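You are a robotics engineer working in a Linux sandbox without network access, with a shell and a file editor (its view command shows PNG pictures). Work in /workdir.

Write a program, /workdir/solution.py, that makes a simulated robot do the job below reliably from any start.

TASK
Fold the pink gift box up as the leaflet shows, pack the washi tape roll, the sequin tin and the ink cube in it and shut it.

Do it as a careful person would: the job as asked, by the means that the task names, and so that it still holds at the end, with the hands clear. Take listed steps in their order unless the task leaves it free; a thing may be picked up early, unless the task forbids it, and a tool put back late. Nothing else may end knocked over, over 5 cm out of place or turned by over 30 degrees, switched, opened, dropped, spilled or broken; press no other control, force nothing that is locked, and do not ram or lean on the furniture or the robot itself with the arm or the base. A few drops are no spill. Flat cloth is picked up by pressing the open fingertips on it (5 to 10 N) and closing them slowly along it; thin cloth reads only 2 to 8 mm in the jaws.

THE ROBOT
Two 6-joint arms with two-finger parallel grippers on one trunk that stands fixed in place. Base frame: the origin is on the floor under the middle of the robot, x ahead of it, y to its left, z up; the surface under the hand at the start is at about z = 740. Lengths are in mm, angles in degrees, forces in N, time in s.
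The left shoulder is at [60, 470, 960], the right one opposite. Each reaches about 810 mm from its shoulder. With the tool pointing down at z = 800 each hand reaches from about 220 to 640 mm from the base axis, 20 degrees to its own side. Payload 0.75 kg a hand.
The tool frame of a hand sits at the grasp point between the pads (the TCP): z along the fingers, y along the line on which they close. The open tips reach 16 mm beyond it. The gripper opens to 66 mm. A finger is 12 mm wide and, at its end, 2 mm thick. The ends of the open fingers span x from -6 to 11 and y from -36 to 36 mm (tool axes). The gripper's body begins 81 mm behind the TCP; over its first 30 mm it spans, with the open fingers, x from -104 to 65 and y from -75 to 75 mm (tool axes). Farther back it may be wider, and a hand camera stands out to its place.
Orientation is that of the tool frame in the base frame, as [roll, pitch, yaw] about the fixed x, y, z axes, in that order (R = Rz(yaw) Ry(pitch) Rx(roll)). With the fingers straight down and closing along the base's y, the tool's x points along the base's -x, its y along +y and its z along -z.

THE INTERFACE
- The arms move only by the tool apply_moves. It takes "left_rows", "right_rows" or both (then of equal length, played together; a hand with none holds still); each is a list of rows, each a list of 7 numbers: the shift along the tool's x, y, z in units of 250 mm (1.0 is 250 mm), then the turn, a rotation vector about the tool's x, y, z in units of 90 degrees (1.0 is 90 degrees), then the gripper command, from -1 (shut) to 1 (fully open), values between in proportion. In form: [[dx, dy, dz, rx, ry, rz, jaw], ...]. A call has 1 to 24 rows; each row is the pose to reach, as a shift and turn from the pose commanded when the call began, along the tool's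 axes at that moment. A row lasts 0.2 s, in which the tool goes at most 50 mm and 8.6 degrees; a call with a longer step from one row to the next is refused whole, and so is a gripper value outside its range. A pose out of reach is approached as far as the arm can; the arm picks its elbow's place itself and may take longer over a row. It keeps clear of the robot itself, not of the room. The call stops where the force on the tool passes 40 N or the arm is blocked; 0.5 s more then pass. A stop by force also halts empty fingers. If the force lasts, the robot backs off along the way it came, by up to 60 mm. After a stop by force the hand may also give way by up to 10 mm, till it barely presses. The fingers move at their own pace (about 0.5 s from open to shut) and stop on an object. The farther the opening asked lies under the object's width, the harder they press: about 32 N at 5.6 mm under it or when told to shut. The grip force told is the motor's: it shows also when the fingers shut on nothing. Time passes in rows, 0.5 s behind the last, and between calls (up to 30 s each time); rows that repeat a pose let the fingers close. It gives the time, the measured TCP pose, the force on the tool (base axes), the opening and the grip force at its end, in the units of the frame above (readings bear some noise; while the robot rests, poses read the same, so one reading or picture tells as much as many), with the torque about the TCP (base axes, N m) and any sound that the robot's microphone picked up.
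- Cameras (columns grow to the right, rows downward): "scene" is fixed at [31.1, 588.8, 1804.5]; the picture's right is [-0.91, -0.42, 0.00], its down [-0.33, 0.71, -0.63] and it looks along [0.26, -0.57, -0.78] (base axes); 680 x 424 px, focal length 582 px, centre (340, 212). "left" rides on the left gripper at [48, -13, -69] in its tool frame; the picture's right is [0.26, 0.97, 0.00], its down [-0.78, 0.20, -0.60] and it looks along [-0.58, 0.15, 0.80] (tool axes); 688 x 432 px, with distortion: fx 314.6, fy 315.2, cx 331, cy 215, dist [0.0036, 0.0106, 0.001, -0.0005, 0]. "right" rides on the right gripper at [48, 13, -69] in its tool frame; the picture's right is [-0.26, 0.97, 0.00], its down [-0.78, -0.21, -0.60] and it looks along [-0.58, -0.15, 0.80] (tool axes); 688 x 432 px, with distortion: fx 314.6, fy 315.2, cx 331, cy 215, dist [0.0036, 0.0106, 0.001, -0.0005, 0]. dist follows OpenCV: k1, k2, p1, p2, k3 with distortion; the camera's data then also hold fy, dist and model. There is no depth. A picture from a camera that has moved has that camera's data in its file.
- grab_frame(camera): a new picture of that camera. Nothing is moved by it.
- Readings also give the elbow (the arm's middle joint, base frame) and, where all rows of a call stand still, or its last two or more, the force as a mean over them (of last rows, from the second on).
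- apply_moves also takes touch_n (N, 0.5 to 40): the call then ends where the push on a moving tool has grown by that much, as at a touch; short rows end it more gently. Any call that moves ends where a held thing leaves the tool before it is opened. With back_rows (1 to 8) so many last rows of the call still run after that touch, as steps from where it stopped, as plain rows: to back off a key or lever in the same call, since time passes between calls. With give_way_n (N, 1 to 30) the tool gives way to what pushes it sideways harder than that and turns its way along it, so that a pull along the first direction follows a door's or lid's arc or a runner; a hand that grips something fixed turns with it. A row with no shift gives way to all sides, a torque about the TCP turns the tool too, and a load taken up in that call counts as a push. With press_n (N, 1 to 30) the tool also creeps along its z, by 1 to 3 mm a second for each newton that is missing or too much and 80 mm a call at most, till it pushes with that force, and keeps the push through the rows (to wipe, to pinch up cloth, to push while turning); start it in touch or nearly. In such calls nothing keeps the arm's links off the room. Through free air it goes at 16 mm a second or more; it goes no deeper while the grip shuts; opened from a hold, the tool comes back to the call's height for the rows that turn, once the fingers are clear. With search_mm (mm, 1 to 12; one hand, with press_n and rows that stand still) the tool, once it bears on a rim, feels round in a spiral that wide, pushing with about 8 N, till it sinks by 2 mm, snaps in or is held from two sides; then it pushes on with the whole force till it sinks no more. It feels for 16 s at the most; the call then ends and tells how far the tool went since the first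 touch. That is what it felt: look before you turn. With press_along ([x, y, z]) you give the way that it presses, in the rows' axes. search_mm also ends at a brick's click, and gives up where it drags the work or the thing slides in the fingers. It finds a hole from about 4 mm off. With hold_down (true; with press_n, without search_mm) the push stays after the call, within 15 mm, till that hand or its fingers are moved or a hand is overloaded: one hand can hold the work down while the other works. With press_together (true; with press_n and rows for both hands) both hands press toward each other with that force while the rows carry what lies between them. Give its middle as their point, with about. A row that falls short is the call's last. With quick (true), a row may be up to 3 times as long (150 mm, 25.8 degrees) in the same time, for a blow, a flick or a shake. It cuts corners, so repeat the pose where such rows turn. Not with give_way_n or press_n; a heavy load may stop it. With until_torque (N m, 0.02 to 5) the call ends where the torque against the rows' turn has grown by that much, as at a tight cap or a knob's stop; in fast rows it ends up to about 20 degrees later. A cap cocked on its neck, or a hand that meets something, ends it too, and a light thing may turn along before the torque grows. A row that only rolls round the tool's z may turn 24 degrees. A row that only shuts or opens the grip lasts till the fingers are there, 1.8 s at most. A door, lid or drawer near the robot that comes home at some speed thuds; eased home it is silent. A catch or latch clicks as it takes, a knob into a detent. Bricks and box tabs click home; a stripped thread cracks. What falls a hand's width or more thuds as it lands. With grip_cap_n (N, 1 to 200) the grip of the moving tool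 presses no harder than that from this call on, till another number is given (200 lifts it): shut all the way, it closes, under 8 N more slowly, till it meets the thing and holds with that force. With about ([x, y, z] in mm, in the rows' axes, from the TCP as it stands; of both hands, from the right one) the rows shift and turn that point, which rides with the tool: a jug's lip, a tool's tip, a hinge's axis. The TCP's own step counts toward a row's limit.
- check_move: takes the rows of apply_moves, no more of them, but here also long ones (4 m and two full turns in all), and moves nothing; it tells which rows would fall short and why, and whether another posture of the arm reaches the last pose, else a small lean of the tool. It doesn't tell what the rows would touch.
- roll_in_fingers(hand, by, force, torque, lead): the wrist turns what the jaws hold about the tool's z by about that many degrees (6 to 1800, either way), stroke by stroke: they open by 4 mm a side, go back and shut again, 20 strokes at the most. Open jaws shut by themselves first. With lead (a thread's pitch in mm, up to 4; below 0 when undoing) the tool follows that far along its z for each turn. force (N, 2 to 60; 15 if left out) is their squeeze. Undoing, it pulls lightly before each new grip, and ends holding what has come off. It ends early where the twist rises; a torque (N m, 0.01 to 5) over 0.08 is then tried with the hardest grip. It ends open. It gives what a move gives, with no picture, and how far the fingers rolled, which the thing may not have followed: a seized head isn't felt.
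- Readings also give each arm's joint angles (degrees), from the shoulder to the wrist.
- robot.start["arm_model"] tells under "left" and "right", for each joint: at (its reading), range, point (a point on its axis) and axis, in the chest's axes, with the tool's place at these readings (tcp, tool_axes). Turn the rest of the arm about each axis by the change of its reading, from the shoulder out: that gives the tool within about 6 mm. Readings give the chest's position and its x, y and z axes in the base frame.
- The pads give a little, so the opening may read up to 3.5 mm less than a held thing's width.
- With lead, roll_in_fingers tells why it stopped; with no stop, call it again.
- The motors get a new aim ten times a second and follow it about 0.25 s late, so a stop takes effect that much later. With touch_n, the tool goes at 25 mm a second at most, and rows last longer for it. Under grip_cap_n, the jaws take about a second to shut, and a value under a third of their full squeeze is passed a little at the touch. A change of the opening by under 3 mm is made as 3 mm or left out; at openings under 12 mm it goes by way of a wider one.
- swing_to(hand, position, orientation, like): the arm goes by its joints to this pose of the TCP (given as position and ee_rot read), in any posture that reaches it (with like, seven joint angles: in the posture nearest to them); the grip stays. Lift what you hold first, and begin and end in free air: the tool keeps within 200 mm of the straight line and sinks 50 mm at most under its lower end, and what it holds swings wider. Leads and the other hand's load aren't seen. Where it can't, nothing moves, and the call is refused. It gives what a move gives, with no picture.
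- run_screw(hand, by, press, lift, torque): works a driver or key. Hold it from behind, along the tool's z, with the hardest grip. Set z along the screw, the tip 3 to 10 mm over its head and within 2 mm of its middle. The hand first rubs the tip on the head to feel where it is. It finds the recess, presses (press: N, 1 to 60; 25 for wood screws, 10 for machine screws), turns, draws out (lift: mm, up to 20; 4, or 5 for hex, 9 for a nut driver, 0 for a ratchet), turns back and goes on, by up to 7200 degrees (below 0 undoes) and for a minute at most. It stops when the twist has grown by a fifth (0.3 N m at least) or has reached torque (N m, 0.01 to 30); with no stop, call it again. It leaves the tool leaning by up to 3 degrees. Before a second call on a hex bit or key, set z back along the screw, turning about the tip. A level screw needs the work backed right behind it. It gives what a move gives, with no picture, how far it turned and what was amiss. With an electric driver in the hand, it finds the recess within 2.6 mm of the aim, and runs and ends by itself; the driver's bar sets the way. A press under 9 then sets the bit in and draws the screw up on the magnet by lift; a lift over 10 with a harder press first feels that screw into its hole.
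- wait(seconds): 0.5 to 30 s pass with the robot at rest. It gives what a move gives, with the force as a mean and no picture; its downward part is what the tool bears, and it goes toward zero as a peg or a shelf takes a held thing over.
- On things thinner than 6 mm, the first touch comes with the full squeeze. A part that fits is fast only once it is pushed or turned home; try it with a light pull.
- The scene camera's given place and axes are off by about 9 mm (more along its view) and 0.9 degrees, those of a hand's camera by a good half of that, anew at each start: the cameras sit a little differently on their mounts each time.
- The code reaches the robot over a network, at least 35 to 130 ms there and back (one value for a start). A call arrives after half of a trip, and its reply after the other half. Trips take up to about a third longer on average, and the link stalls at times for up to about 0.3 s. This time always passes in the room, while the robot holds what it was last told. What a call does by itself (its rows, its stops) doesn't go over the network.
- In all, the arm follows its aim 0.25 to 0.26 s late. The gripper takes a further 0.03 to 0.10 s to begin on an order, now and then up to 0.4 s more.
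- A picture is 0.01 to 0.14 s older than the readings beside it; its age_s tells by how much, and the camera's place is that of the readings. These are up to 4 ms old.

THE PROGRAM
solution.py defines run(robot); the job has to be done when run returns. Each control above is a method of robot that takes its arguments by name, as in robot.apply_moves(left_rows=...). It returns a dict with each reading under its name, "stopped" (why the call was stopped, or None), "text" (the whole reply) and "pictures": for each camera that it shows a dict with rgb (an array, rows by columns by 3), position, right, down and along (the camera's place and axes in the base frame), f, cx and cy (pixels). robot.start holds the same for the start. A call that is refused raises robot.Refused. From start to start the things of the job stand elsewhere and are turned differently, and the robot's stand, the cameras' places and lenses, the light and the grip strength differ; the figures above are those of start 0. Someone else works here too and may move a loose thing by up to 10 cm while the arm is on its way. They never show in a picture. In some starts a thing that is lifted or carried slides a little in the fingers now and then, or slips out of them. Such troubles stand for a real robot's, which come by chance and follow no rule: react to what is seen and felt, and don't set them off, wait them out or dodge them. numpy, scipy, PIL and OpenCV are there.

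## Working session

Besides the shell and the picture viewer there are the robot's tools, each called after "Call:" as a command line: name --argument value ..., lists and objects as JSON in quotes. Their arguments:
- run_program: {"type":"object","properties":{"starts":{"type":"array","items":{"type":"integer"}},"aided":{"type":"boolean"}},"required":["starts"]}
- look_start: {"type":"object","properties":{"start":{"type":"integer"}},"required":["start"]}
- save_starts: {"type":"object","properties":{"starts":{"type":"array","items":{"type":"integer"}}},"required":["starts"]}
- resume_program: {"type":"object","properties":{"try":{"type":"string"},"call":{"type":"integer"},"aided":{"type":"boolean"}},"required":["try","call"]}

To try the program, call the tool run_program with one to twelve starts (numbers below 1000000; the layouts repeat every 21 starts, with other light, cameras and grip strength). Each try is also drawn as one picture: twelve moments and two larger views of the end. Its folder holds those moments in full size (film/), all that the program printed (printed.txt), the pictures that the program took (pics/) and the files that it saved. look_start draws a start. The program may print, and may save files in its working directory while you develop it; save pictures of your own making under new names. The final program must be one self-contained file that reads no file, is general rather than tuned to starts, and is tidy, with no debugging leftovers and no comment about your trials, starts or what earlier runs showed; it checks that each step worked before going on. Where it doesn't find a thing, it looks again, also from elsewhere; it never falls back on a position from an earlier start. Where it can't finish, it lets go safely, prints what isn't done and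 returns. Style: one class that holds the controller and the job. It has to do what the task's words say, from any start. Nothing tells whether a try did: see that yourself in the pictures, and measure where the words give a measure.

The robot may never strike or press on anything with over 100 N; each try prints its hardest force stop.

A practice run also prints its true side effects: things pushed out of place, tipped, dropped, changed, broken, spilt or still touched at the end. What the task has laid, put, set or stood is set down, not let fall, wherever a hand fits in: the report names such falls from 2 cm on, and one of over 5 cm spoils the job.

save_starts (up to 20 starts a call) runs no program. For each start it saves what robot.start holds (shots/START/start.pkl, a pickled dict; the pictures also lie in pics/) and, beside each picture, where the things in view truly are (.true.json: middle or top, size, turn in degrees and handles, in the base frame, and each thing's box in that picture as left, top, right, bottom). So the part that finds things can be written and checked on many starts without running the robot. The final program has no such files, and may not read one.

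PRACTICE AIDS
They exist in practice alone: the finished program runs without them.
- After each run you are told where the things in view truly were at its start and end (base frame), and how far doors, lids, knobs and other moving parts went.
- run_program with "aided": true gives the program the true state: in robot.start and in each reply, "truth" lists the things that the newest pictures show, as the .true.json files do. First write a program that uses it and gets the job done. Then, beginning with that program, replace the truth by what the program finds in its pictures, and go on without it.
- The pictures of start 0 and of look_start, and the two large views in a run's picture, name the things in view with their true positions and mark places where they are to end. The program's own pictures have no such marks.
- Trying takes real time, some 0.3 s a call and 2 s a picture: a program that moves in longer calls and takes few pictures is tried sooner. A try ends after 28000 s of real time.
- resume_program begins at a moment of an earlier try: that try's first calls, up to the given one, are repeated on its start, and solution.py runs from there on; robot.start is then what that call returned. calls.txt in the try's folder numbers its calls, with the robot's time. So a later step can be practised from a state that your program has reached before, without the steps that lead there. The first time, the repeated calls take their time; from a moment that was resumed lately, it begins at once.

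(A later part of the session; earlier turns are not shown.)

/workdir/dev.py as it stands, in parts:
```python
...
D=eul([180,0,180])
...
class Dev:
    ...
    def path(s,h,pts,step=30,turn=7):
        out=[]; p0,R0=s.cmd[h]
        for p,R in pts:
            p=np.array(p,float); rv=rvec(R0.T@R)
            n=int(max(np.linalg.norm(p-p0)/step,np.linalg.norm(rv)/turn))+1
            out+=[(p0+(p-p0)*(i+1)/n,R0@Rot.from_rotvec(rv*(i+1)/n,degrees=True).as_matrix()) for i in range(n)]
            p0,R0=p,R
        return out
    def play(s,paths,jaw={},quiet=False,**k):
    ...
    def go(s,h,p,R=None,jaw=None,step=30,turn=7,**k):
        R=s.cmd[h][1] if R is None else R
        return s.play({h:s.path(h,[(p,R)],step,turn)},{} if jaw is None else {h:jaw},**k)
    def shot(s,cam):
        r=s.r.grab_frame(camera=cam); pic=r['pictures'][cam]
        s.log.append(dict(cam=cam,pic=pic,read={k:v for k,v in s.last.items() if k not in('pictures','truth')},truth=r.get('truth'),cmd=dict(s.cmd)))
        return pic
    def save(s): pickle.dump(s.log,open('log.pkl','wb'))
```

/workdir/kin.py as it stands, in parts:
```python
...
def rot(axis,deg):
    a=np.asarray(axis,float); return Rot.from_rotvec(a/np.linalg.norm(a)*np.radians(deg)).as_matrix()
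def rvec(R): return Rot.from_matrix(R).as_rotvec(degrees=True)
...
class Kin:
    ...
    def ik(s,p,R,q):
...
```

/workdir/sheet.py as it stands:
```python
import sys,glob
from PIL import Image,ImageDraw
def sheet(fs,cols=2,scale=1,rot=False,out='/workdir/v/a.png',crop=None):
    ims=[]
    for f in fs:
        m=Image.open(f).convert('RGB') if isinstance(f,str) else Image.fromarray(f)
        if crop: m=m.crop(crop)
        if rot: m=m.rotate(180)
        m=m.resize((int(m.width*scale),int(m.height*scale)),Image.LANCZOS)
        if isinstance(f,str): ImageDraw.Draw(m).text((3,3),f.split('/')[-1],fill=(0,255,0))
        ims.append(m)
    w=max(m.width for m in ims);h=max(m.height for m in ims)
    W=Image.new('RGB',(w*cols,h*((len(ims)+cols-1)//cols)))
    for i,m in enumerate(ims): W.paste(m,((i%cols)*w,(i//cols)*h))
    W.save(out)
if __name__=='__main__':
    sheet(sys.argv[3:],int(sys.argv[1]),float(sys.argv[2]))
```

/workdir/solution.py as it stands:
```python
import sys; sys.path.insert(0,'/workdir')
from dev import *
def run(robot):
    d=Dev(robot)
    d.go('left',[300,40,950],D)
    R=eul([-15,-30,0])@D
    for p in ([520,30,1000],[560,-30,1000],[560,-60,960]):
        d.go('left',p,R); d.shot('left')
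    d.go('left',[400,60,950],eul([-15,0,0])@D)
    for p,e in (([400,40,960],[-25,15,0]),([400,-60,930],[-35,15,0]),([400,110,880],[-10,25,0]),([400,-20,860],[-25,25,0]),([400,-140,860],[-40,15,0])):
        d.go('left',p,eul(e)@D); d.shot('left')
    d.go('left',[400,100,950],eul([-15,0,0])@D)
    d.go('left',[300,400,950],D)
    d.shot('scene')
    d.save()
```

View /workdir/v/a.png

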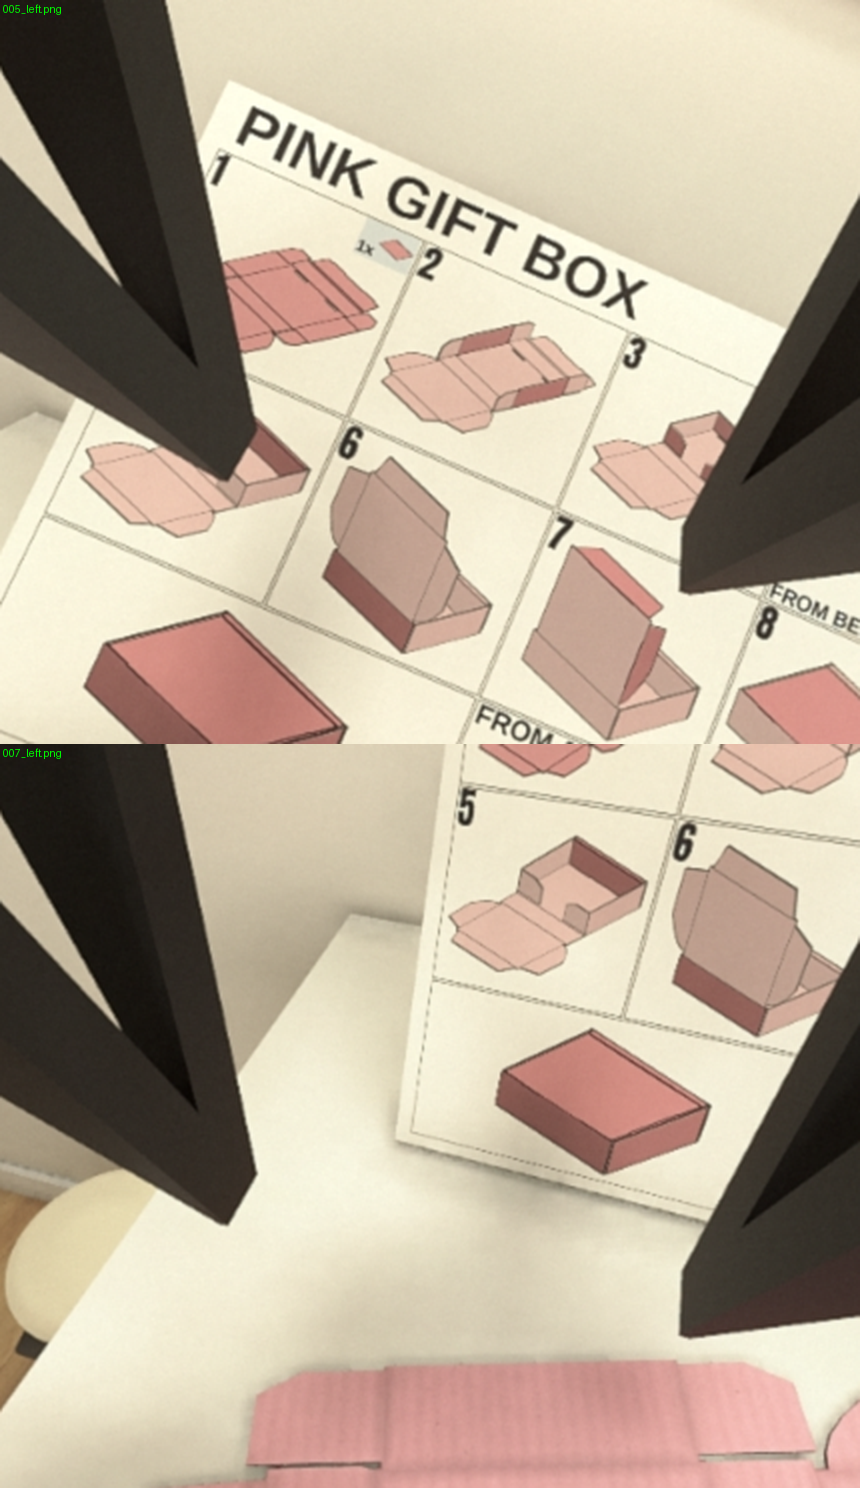

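View /workdir/v/b.png

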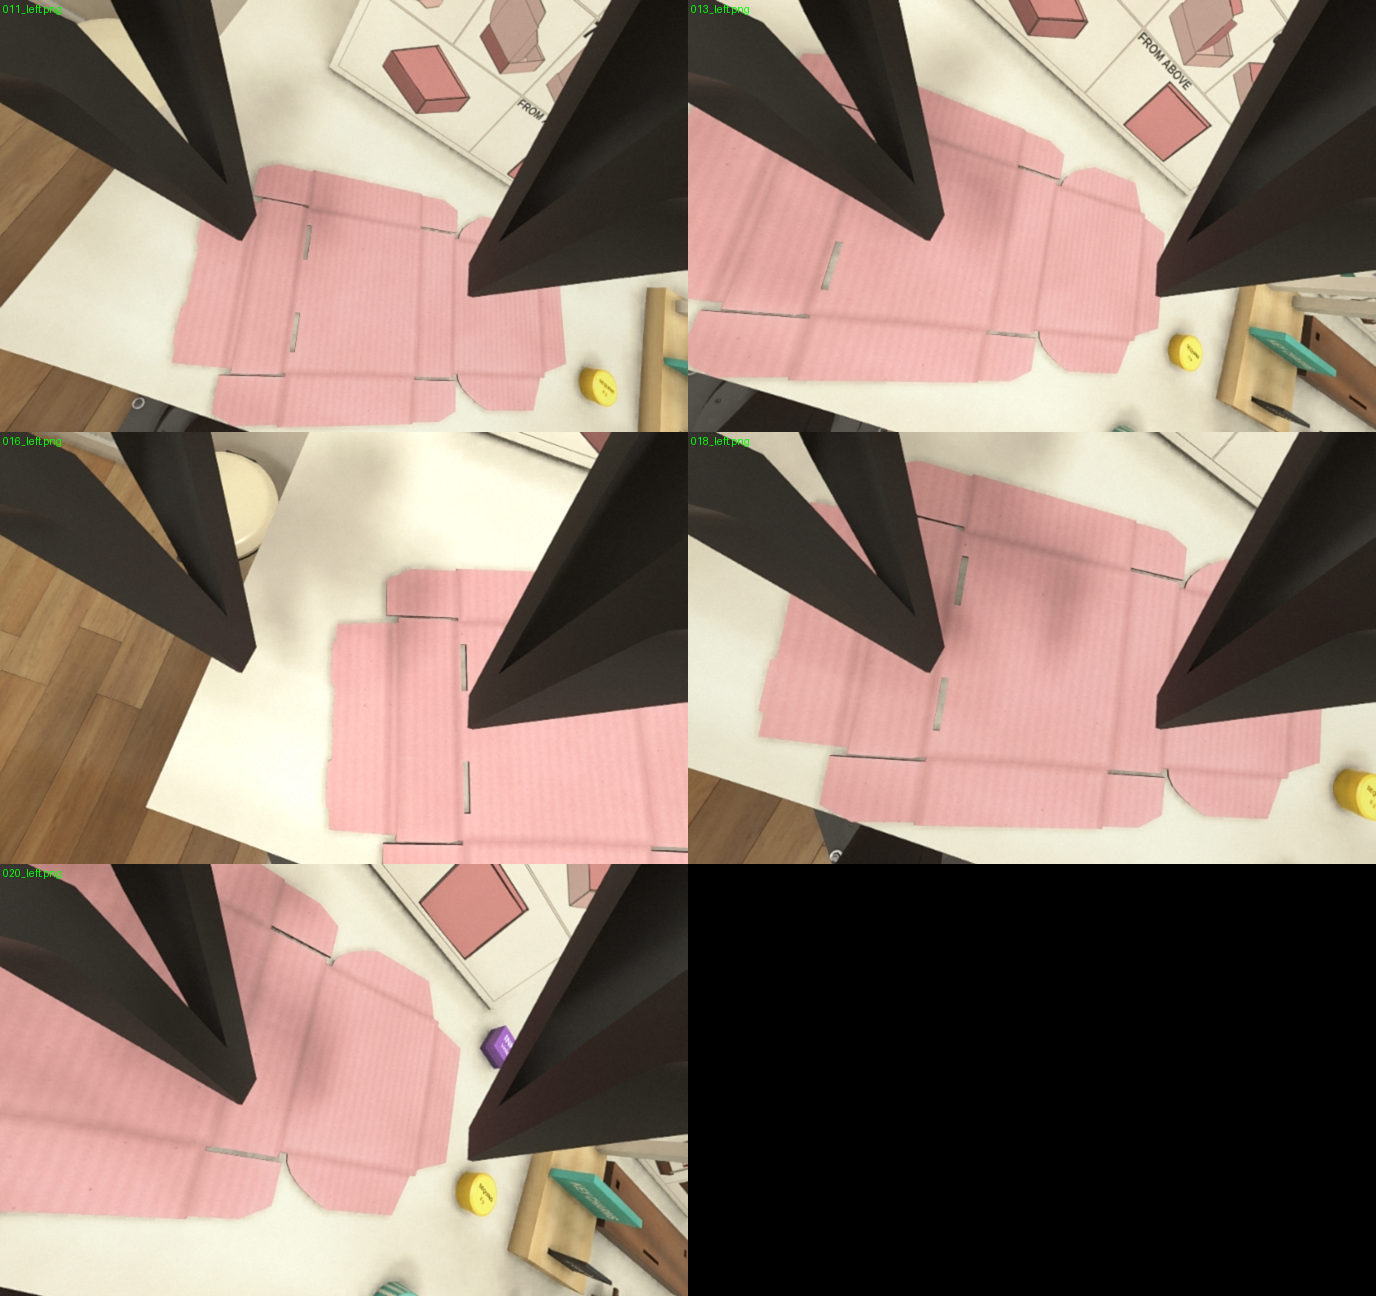

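View /workdir/v/d.png

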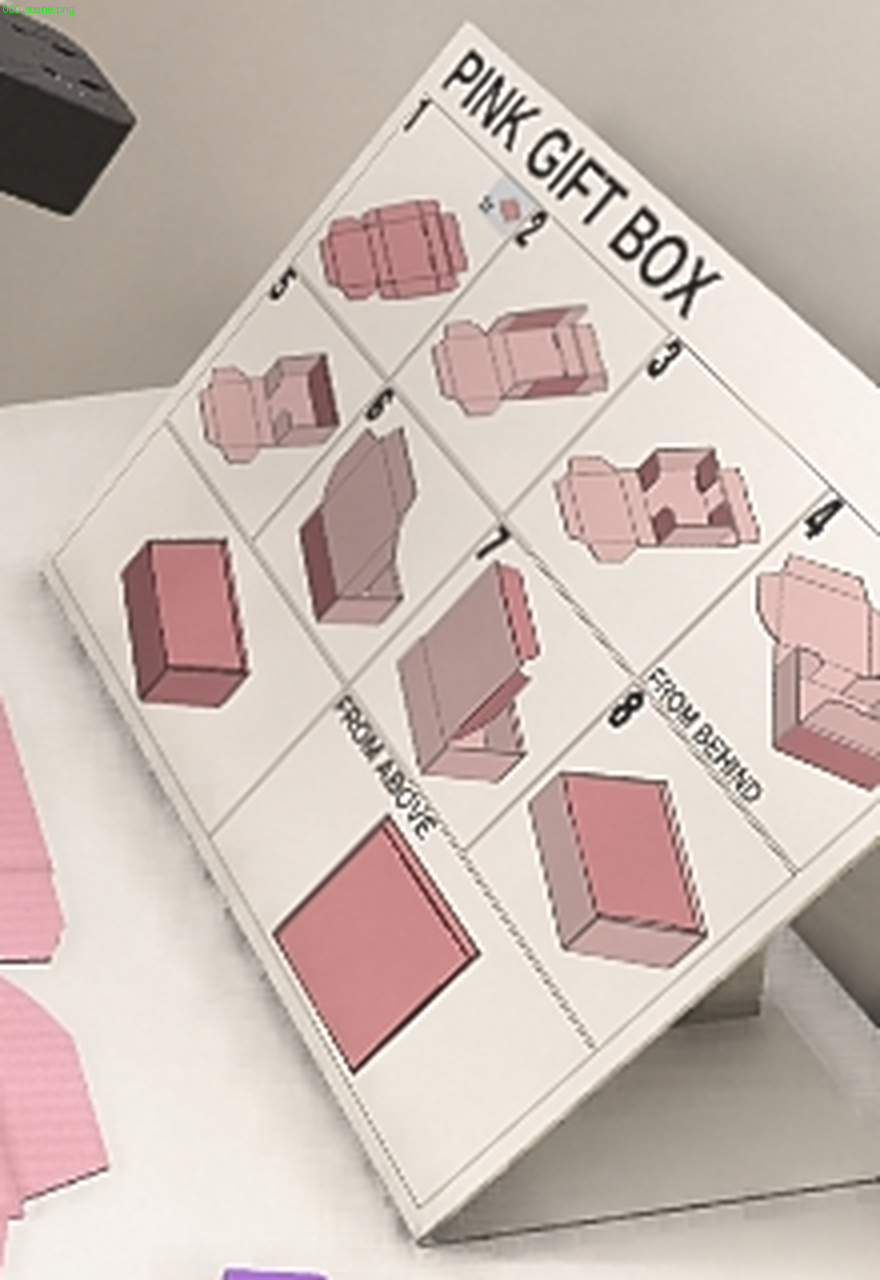

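```bash
cd /workdir
cat > rect.py <<'E'
import numpy as np,cv2,pickle
from kin import *
def cam_of(p): return np.column_stack([p['right'],p['down'],p['along']]).astype(float),np.array(p['position'],float)
def proj(p,R,t,X):
    Y=(X-t)@R; x=Y[...,0]/Y[...,2]; y=Y[...,1]/Y[...,2]
    if 'dist' in p:
        k1,k2,p1,p2,k3=p['dist']; r=x*x+y*y; g=1+k1*r+k2*r*r
        x,y=x*g+2*p1*x*y+p2*(r+2*x*x),y*g+p1*(r+2*y*y)+2*p2*x*y
    return np.stack([p['f']*x+p['cx'],p.get('fy',p['f'])*y+p['cy']],-1)
def rectify(p,R,t,s=3,ext=(-140,140,-300,185),z=0):
    # image: columns = -Y, rows = -X ; R,t camera in box frame
    Y,X=np.meshgrid(np.arange(ext[3],ext[2],-1/s),np.arange(ext[1],ext[0],-1/s))
    uv=proj(p,R,t,np.stack([X,Y,0*X+z],-1)).astype(np.float32)
    return cv2.remap(p['rgb'],uv[...,0],uv[...,1],cv2.INTER_CUBIC)
E
python3 - <<'E'
from rect import *
from sheet import sheet
L=pickle.load(open('runs/004_start1/log.pkl','rb'))
B=rot([0,0,1],18); c=np.array([397,3,743.])
out=[]
for e in [L[3],L[4],L[6],L[8]]:
    p=e['pic']; R,t=cam_of(p)
    im=rectify(p,B.T@R,B.T@(t-c),1.5)
    for x in (-81.5,81.5): cv2.line(im,(0,int((140-x)*1.5)),(999,int((140-x)*1.5)),(0,0,255))
    for y in (71.5,-71.5,116.8,-116.6,-249.8): cv2.line(im,(int((185-y)*1.5),0),(int((185-y)*1.5),999),(0,0,255))
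    out.append(im)
sheet(out,2)
E
```

```text
(no output)
```

View /workdir/v/a.png

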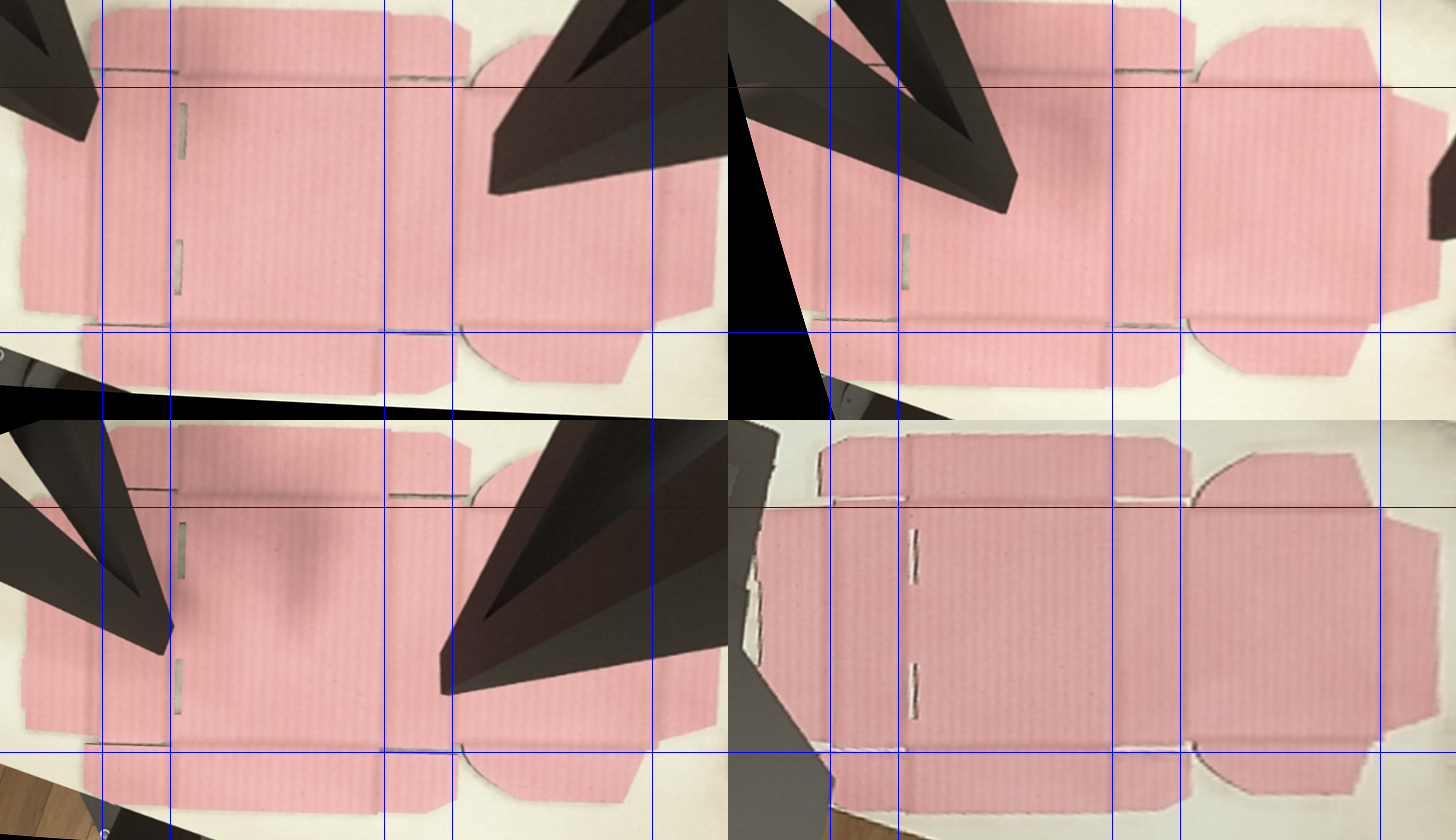

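```bash
cd /workdir; cat > tmpl.py <<'E'
from rect import *
from scipy.optimize import least_squares
from scipy.ndimage import map_coordinates
from sheet import sheet
half=np.array([(0,165),(26,165),(28,167.5),(62,167.5),(64,165),(77,165),(77,117),(81.5,117),(81.5,70),(84.5,70),(84.5,126),(117,126),(125.5,108),(125.5,69),(126.5,69),(126.5,-69),(125.5,-69),(125.5,-101),(116,-119),(84.5,-119),(84.5,-70),(81.5,-70),(81.5,-116),(77,-116),(77,-121),(86,-123),(98,-134),(107,-149),(113,-165),(113,-228),(77,-243),(77,-250),(72,-250),(61,-286),(0,-286)],float)
def outline(h): return np.vstack([h,(h*[-1,1])[-2:0:-1]])
def pinkness(rgb):
    f=cv2.GaussianBlur(rgb.astype(np.float32),(0,0),.6)
    return (f[...,0]-f[...,1])/(f.sum(-1)/3+20), f.max(-1)
def samples(P,step=3):
    S=[]
    for i in range(len(P)):
        a,b=P[i],P[(i+1)%len(P)]; L=np.linalg.norm(b-a)
        if L<8: continue
        for u in np.arange(2.5,L-2,step)/L: S.append((i,u))
    S=np.array(S); return S[:,0].astype(int),S[:,1]
def pts(P,i,u,t):
    a,b=P[i],P[(i+1)%len(P)]; d=(b-a)/np.linalg.norm(b-a,axis=1)[:,None]; n=np.c_[-d[:,1],d[:,0]]
    X=a+(b-a)*u[:,None]; z=np.where(((t[:2]-X)*n).sum(1)>0,-3,0)
    return np.c_[X,z],np.c_[d,0*z],np.c_[n,0*z]
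def match(p,ch,R,t,P,w):
    i,u=samples(P); X,d,n=pts(P,i,u,t); uv=proj(p,R,t,X); e=proj(p,R,t,X+d)-uv; m=np.c_[e[:,1],-e[:,0]]; m/=np.linalg.norm(m,axis=1)[:,None]
    m*=np.sign(((proj(p,R,t,X+n)-uv)*m).sum(1))[:,None]
    s=np.arange(-w-2,w+2.01,.5); q=uv[:,None]+m[:,None]*s[None,:,None]
    v=map_coordinates(ch[0],[q[...,1],q[...,0]],order=1,cval=np.nan); b=map_coordinates(ch[1],[q[...,1],q[...,0]],order=1,cval=0)
    g=v[:,:-4]-v[:,4:]; ok=np.isfinite(g).all(1)&(b[:,[0,-1]].min(1)>85); g=np.nan_to_num(g)
    k=np.clip(g.argmax(1),1,g.shape[1]-2); r=np.arange(len(k)); a,bb,c=g[r,k-1],g[r,k],g[r,k+1]
    off=s[k+2]+.25*np.clip((a-c)/(a-2*bb+c-1e-9),-1,1); ok&=bb>.08
    return i[ok],u[ok],(uv+m*off[:,None])[ok],m[ok]
def upd(R,t,x): return Rot.from_rotvec(x[:3]/300).as_matrix()@R,t+x[3:]
def fit(p,R,t,P,ws=(16,10,6,4,3)):
    ch=pinkness(p['rgb'])
    for w in ws:
        i,u,q,m=match(p,ch,R,t,P,w)
        def f(x):
            R1,t1=upd(R,t,x); return np.r_[((proj(p,R1,t1,pts(P,i,u,t)[0])-q)*m).sum(1),x*.02]
        r=least_squares(f,np.zeros(6),loss='cauchy',f_scale=w/5); R,t=upd(R,t,r.x)
    return R,t,(i,u,q,m),np.median(np.abs(r.fun))
if __name__=='__main__':
    np.set_printoptions(precision=1,suppress=True,linewidth=200)
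    L=pickle.load(open('runs/004_start1/log.pkl','rb'))
    B=rot([0,0,1],18); c=np.array([397,3,743.]); P=outline(half); V=[]
    for e in L[3:]:
        p=e['pic']; R,t=cam_of(p); R,t=B.T@R,B.T@(t-c); R1,t1,M,md=fit(p,R,t,P); V.append((p,R1,t1,M))
        print(len(M[0]),round(md,2),B@(t1-t),B@rvec(R1@R.T))
    pickle.dump(V,open('V.pkl','wb'))
    ims=[rectify(p,R,t,3).astype(float) for p,R,t,M in V[:5]]
    ims+=[m[::-1] for m in ims]
    A=np.array(ims); w=(A.max(-1,keepdims=True)>110)+1e-6; im=((A*w).sum(0)/w.sum(0)).astype(np.uint8)[:450].copy()
    im=np.clip((im.astype(float)-120)*2,0,255).astype(np.uint8)
    for x,y in P: cv2.circle(im,(int((185-y)*3),int((140-x)*3)),2,(0,0,255),-1)
    for y in (71.5,-71.5,116.8,123.3,-116.6,-249.8): cv2.line(im,(int((185-y)*3),430),(int((185-y)*3),450),(0,0,255))
    for x in (81.5,77.1): cv2.line(im,(1400,int((140-x)*3)),(1440,int((140-x)*3)),(0,0,255))
    sheet([im],1,1.3)
E
python3 tmpl.py
```

```text
330 0.4 [-1.4 -6.8 -2.5] [0.3 1.  1.5]
325 0.27 [ 0.1 -1.  -1.1] [-0.3  1.8  1.2]
148 0.33 [-9.9 -9.9 -3.2] [ 1.4 -1.1  1.5]
357 0.46 [-1.2 -6.8 -2. ] [0.6 1.2 1.5]
279 0.25 [-0.3 -2.  -0.1] [-0.2  1.9  1.1]
494 0.34 [-4.2  2.8 -0.3] [-0.1  0.1  0. ]
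```

View /workdir/v/a.png

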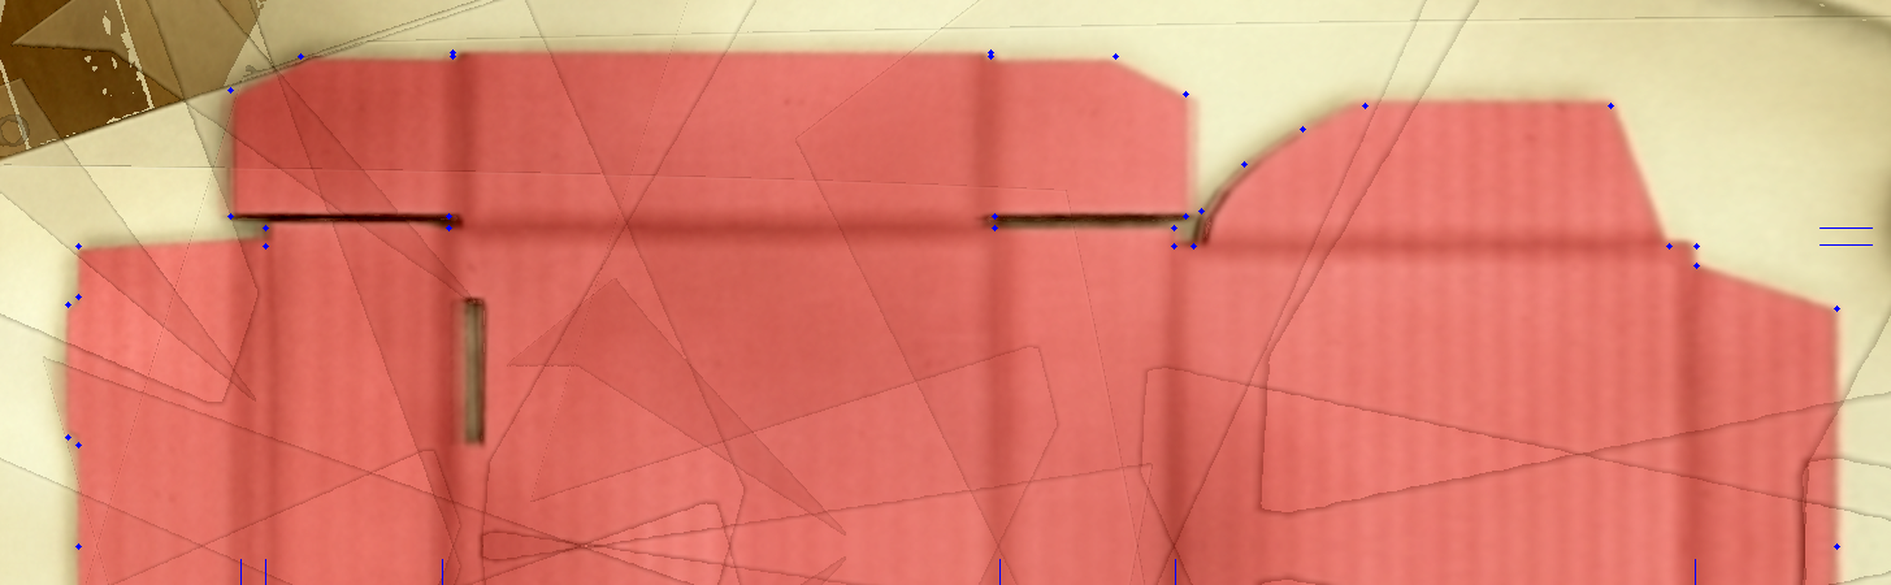

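```bash
cd /workdir
cat >> dev.py <<'E'
def truth_box(r):
    for t in r['truth'] if isinstance(r['truth'],list) else r['truth']['things']:
        if t['name']=='pink gift box': return np.array(t['centre'][:2]+[740.]),rot([0,0,1],t['yaw']-180)
def tool(az,tilt,roll=0):
    """fingers pointing down, leaned by tilt toward azimuth az; roll 0: camera behind/below the fingers"""
    return rot([0,0,1],az)@rot([0,1,0],-tilt)@D@rot([0,0,1],roll)
E
cat > solution.py <<'E'
import sys; sys.path.insert(0,'/workdir')
from dev import *
def run(robot):
    d=Dev(robot); c,B=truth_box(robot.start)
    rng=np.random.default_rng(1)
    d.play({'left':d.path('left',[([330,250,950],tool(-45,20))]),'right':d.path('right',[([330,-280,1000],tool(45,20))])},quiet=True)
    for h,sg in (('left',1),('right',-1)):
        d.go(h,c+[0,sg*30,150],tool(-sg*60,35),quiet=True)
        for j in (1,.5,0,-.5,-1,1):
            d.go(h,d.cmd[h][0],jaw=j,quiet=True); d.shot(h)
        n=0
        while n<12:
            p=c+[rng.uniform(-90,90),rng.uniform(-90,120)-40*(sg<0),rng.uniform(45,130)]
            R=tool(-sg*rng.uniform(30,100),rng.uniform(10,45),rng.uniform(-60,60))
            q,e=d.K[h].ik(p,R,d.q(h))
            if e>.2 or q[2]<25 or abs(q[3])>80: continue
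            d.go(h,p,R,quiet=True); d.shot(h); n+=1
        d.go(h,[330,sg*280,1000],tool(-sg*45,20),quiet=True)
    d.shot('scene')
    d.go('left',[400,60,900],tool(-60,30,0),quiet=True)
    d.go('right',[400,-120,900],tool(90,30,0),quiet=True); d.shot('right')
    d.go('left',[400,60,900],tool(-60,30,60),quiet=True); d.shot('right')
    d.go('left',[400,60,900],tool(-60,30,-40),quiet=True); d.shot('right')
    d.go('left',[400,60,900],tool(-60,30,-40),jaw=-1,quiet=True); d.shot('right')
    d.save()
E
```

```text
(no output)
```

Call:
run_program --starts '[0,3,5]' --aided true

```text
start 0: the program ran to its end; ended at 91 s after 87 calls; force stops 0; side effects: none; picture: runs/005_start0/film.png
truly, at the start (base frame, mm): pink gift box middle [348.0, 64.0, 741.0], turned 175.0 degrees; washi tape roll middle [341.0, -284.0, 750.0], turned -90.0 degrees; pink gift box inside top [348.0, 62.0, 743.0], turned 175.0 degrees; sequin tin middle [431.0, -362.0, 750.0], turned -90.0 degrees; ink cube middle [516.0, -337.0, 750.0], turned -66.0 degrees; pink gift box right back ear middle [236.0, -20.0, 741.0], turned to 0.0 degrees (shut 90.0, open 0.0); pink gift box back wall middle [340.0, -30.0, 741.0], turned to -0.0 degrees (shut 90.0, open 0.0); pink gift box right side middle [245.0, 73.0, 741.0], turned to -0.0 degrees (shut 90.0, open 0.0); pink gift box right lid wing middle [238.0, -113.0, 741.0], turned to 0.0 degrees (shut 90.0, open 0.0); pink gift box lid middle [332.0, -118.0, 741.0], turned to -0.0 degrees (shut 90.0, open 0.0); pink gift box left back ear middle [443.0, -38.0, 741.0], turned to 0.0 degrees (shut 90.0, open 0.0); pink gift box front wall middle [357.0, 158.0, 741.0], turned to -0.0 degrees (shut 90.0, open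 0.0); pink gift box left side middle [452.0, 55.0, 741.0], turned to 0.0 degrees (shut 90.0, open 0.0); pink gift box right front ear middle [253.0, 170.0, 741.0], turned to -0.0 degrees (shut 90.0, open 0.0); pink gift box left lid wing middle [425.0, -130.0, 741.0], turned to 0.0 degrees (shut 90.0, open 0.0); stand post middle [574.0, -452.0, 835.0], turned -90.0 degrees
truly, at the end (base frame, mm): pink gift box middle [348.0, 64.0, 741.0], turned 175.0 degrees; washi tape roll middle [341.0, -284.0, 750.0], turned -90.0 degrees; pink gift box inside top [348.0, 62.0, 743.0], turned 175.0 degrees; sequin tin middle [431.0, -362.0, 750.0], turned -90.0 degrees; ink cube middle [516.0, -337.0, 750.0], turned -66.0 degrees; pink gift box left lid wing middle [425.0, -130.0, 741.0], turned to 0.0 degrees (shut 90.0, open 0.0); pink gift box lid middle [332.0, -118.0, 741.0], turned to -0.0 degrees (shut 90.0, open 0.0); pink gift box left side middle [452.0, 55.0, 741.0], turned to 0.0 degrees (shut 90.0, open 0.0); pink gift box left back ear middle [443.0, -38.0, 741.0], turned to 0.0 degrees (shut 90.0, open 0.0); pink gift box lid flap middle [324.0, -202.0, 741.0], turned to 0.0 degrees (shut 90.0, open 0.0); pink gift box back wall middle [340.0, -30.0, 741.0], turned to -0.0 degrees (shut 90.0, open 0.0); pink gift box front wall middle [357.0, 158.0, 741.0], turned to -0.0 degrees (shut 90.0, open 0.0); pink gift box left front ear middle [461.0, 151.0, 741.0], turned to -0.0 degrees (shut 90.0, open 0.0); pink gift box wall top middle [359.0, 184.0, 741.0], turned to -0.0 degrees (shut 90.0, open 0.0); pink gift box inner wall middle [361.0, 209.0, 741.0], turned to 0.0 degrees (shut 90.0, open 0.0); pink gift box right lid wing middle [238.0, -113.0, 741.0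], turned to 0.0 degrees (shut 90.0, open 0.0)
truly, parts that move: pink gift box right back ear turns from 90 (shut) to 0 (open) degrees: 0 at the start, 0 to 0 on the way, 0 at the end; pink gift box back wall turns from 90 (shut) to 0 (open) degrees: -0 at the start, -0 to -0 on the way, -0 at the end; pink gift box right side turns from 90 (shut) to 0 (open) degrees: -0 at the start, -0 to -0 on the way, -0 at the end; pink gift box right lid wing turns from 90 (shut) to 0 (open) degrees: 0 at the start, 0 to 0 on the way, 0 at the end; pink gift box lid turns from 90 (shut) to 0 (open) degrees: -0 at the start, -0 to -0 on the way, -0 at the end; pink gift box left back ear turns from 90 (shut) to 0 (open) degrees: 0 at the start, 0 to 0 on the way, 0 at the end; pink gift box front wall turns from 90 (shut) to 0 (open) degrees: -0 at the start, -0 to -0 on the way, -0 at the end; pink gift box left side turns from 90 (shut) to 0 (open) degrees: 0 at the start, 0 to 0 on the way, 0 at the end

start 3: the program ran to its end; ended at 90 s after 87 calls; force stops 0; side effects: none; picture: runs/005_start3/film.png
truly, at the start (base frame, mm): pink gift box middle [416.0, 35.0, 741.0], turned 179.0 degrees; washi tape roll middle [380.0, -333.0, 750.0], turned -89.0 degrees; pink gift box inside top [416.0, 33.0, 743.0], turned 179.0 degrees; sequin tin middle [453.0, -317.0, 750.0], turned -84.0 degrees; ink cube middle [537.0, -336.0, 750.0], turned -82.0 degrees; pink gift box right side middle [312.0, 37.0, 741.0], turned to 0.0 degrees (shut 90.0, open 0.0); price board middle [409.0, -487.0, 777.0], turned -90.0 degrees; ball nut middle [329.0, -455.0, 752.0], turned -90.0 degrees; pink gift box right front ear middle [314.0, 134.0, 741.0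], turned to -0.0 degrees (shut 90.0, open 0.0); pink gift box lid flap middle [411.0, -233.0, 741.0], turned to 0.0 degrees (shut 90.0, open 0.0); pink gift box front wall middle [418.0, 129.0, 741.0], turned to -0.0 degrees (shut 90.0, open 0.0); pink gift box right back ear middle [310.0, -57.0, 741.0], turned to 0.0 degrees (shut 90.0, open 0.0); header sign middle [489.0, -487.0, 779.0], turned -90.0 degrees; pink gift box wall top middle [419.0, 155.0, 741.0], turned to -0.0 degrees (shut 90.0, open 0.0); pink gift box back wall middle [414.0, -59.0, 741.0], turned to -0.0 degrees (shut 90.0, open 0.0); stand post middle [574.0, -452.0, 835.0], turned -90.0 degrees
truly, at the end (base frame, mm): pink gift box middle [416.0, 35.0, 741.0], turned 179.0 degrees; washi tape roll middle [380.0, -333.0, 750.0], turned -89.0 degrees; pink gift box inside top [416.0, 33.0, 743.0], turned 179.0 degrees; sequin tin middle [453.0, -317.0, 750.0], turned -84.0 degrees; ink cube middle [537.0, -336.0, 750.0], turned -82.0 degrees; pink gift box lid middle [412.0, -148.0, 741.0], turned to 0.0 degrees (shut 90.0, open 0.0); pink gift box back wall middle [414.0, -59.0, 741.0], turned to -0.0 degrees (shut 90.0, open 0.0); pink gift box right lid wing middle [318.0, -149.0, 741.0], turned to 0.0 degrees (shut 90.0, open 0.0); pink gift box front wall middle [418.0, 129.0, 741.0], turned to -0.0 degrees (shut 90.0, open 0.0); pink gift box right side middle [312.0, 37.0, 741.0], turned to 0.0 degrees (shut 90.0, open 0.0); pink gift box right back ear middle [310.0, -57.0, 741.0], turned to 0.0 degrees (shut 90.0, open 0.0); pink gift box wall top middle [419.0, 155.0, 741.0], turned to -0.0 degrees (shut 90.0, open 0.0); pink gift box left lid wing middle [506.0, -153.0, 741.0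], turned to 0.0 degrees (shut 90.0, open 0.0); pink gift box lid flap middle [411.0, -233.0, 741.0], turned to 0.0 degrees (shut 90.0, open 0.0); pink gift box right front ear middle [314.0, 134.0, 741.0], turned to -0.0 degrees (shut 90.0, open 0.0); pink gift box left back ear middle [518.0, -61.0, 741.0], turned to 0.0 degrees (shut 90.0, open 0.0)
truly, parts that move: pink gift box right side turns from 90 (shut) to 0 (open) degrees: 0 at the start, 0 to 0 on the way, 0 at the end; pink gift box right front ear turns from 90 (shut) to 0 (open) degrees: -0 at the start, -0 to -0 on the way, -0 at the end; pink gift box lid flap turns from 90 (shut) to 0 (open) degrees: 0 at the start, 0 to 0 on the way, 0 at the end; pink gift box front wall turns from 90 (shut) to 0 (open) degrees: -0 at the start, -0 to -0 on the way, -0 at the end; pink gift box right back ear turns from 90 (shut) to 0 (open) degrees: 0 at the start, 0 to 0 on the way, 0 at the end; pink gift box wall top turns from 90 (shut) to 0 (open) degrees: -0 at the start, -0 to -0 on the way, -0 at the end; pink gift box back wall turns from 90 (shut) to 0 (open) degrees: -0 at the start, -0 to -0 on the way, -0 at the end; pink gift box inner wall turns from 90 (shut) to 0 (open) degrees: 0 at the start, 0 to 0 on the way, 0 at the end

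start 5: the program ran to its end; ended at 90 s after 87 calls; force stops 0; side effects: none; picture: runs/005_start5/film.png
truly, at the start (base frame, mm): pink gift box middle [474.0, 34.0, 741.0], turned 155.0 degrees; washi tape roll middle [469.0, -280.0, 750.0], turned -101.0 degrees; pink gift box inside top [473.0, 33.0, 743.0], turned 155.0 degrees; sequin tin middle [380.0, -301.0, 750.0], turned -111.0 degrees; ink cube middle [592.0, -332.0, 750.0], turned -100.0 degrees; pink gift box right back ear middle [340.0, -6.0, 741.0], turned to 0.0 degrees (shut 90.0, open 0.0); pink gift box right lid wing middle [309.0, -94.0, 741.0], turned to 0.0 degrees (shut 90.0, open 0.0); pink gift box right side middle [379.0, 79.0, 741.0], turned to 0.0 degrees (shut 90.0, open 0.0); pink gift box back wall middle [433.0, -51.0, 741.0], turned to -0.0 degrees (shut 90.0, open 0.0); pink gift box lid middle [395.0, -132.0, 741.0], turned to 0.0 degrees (shut 90.0, open 0.0); pink gift box lid flap middle [359.0, -208.0, 741.0], turned to 0.0 degrees (shut 90.0, open 0.0); ball nut middle [379.0, -505.0, 752.0], turned -90.0 degrees; pink gift box right front ear middle [421.0, 166.0, 741.0], turned to -0.0 degrees (shut 90.0, open 0.0); pink gift box left lid wing middle [479.0, -174.0, 741.0], turned to 0.0 degrees (shut 90.0, open 0.0); pink gift box left back ear middle [527.0, -95.0, 741.0], turned to 0.0 degrees (shut 90.0, open 0.0); pink gift box front wall middle [514.0, 119.0, 741.0], turned to -0.0 degrees (shut 90.0, open 0.0)
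truly, at the end (base frame, mm): pink gift box middle [474.0, 33.0, 741.0], turned 155.0 degrees; washi tape roll middle [469.0, -280.0, 750.0], turned -101.0 degrees; pink gift box inside top [473.0, 32.0, 743.0], turned 155.0 degrees; sequin tin middle [380.0, -301.0, 750.0], turned -111.0 degrees; ink cube middle [592.0, -332.0, 750.0], turned -100.0 degrees; pink gift box lid middle [396.0, -132.0, 742.0], turned to -0.0 degrees (shut 90.0, open 0.0); pink gift box right side middle [380.0, 78.0, 742.0], turned to 0.0 degrees (shut 90.0, open 0.0); pink gift box back wall middle [434.0, -52.0, 742.0], turned to 0.0 degrees (shut 90.0, open 0.0); pink gift box right lid wing middle [310.0, -94.0, 742.0], turned to -0.0 degrees (shut 90.0, open 0.0); pink gift box left lid wing middle [479.0, -175.0, 742.0], turned to -0.0 degrees (shut 90.0, open 0.0); pink gift box lid flap middle [359.0, -208.0, 742.0], turned to 0.0 degrees (shut 90.0, open 0.0); pink gift box right back ear middle [340.0, -7.0, 742.0], turned to 0.1 degrees (shut 90.0, open 0.0); pink gift box right front ear middle [422.0, 165.0, 742.0], turned to -0.0 degrees (shut 90.0, open 0.0); pink gift box left back ear middle [528.0, -96.0, 742.0], turned to 0.0 degrees (shut 90.0, open 0.0); pink gift box front wall middle [515.0, 119.0, 742.0], turned to -0.0 degrees (shut 90.0, open 0.0); pink gift box wall top middle [526.0, 142.0, 742.0], turned to -0.0 degrees (shut 90.0, open 0.0)
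truly, parts that move: pink gift box right back ear turns from 90 (shut) to 0 (open) degrees: 0 at the start, 0 to 0.1 on the way, 0.1 at the end; pink gift box right lid wing turns from 90 (shut) to 0 (open) degrees: 0 at the start, 0 to 0 on the way, -0 at the end; pink gift box right side turns from 90 (shut) to 0 (open) degrees: 0 at the start, 0 to 0 on the way, 0 at the end; pink gift box back wall turns from 90 (shut) to 0 (open) degrees: -0 at the start, -0 to -0 on the way, 0 at the end; pink gift box lid turns from 90 (shut) to 0 (open) degrees: 0 at the start, 0 to 0 on the way, -0 at the end; pink gift box lid flap turns from 90 (shut) to 0 (open) degrees: 0 at the start, 0 to 0 on the way, 0 at the end; pink gift box right front ear turns from 90 (shut) to 0 (open) degrees: -0 at the start, -0 to -0 on the way, -0 at the end; pink gift box left lid wing turns from 90 (shut) to 0 (open) degrees: 0 at the start, 0 to 0 on the way, -0 at the end
```

```bash
cd /workdir; python3 - <<'E'
from sheet import *
import pickle
L=pickle.load(open('runs/005_start3/log.pkl','rb'))
sheet([e['pic']['rgb'] for e in L[-4:]]+[L[i]['pic']['rgb'] for i in (0,2,4,18)],2,1,True)
E
```

```text
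(no output)
```

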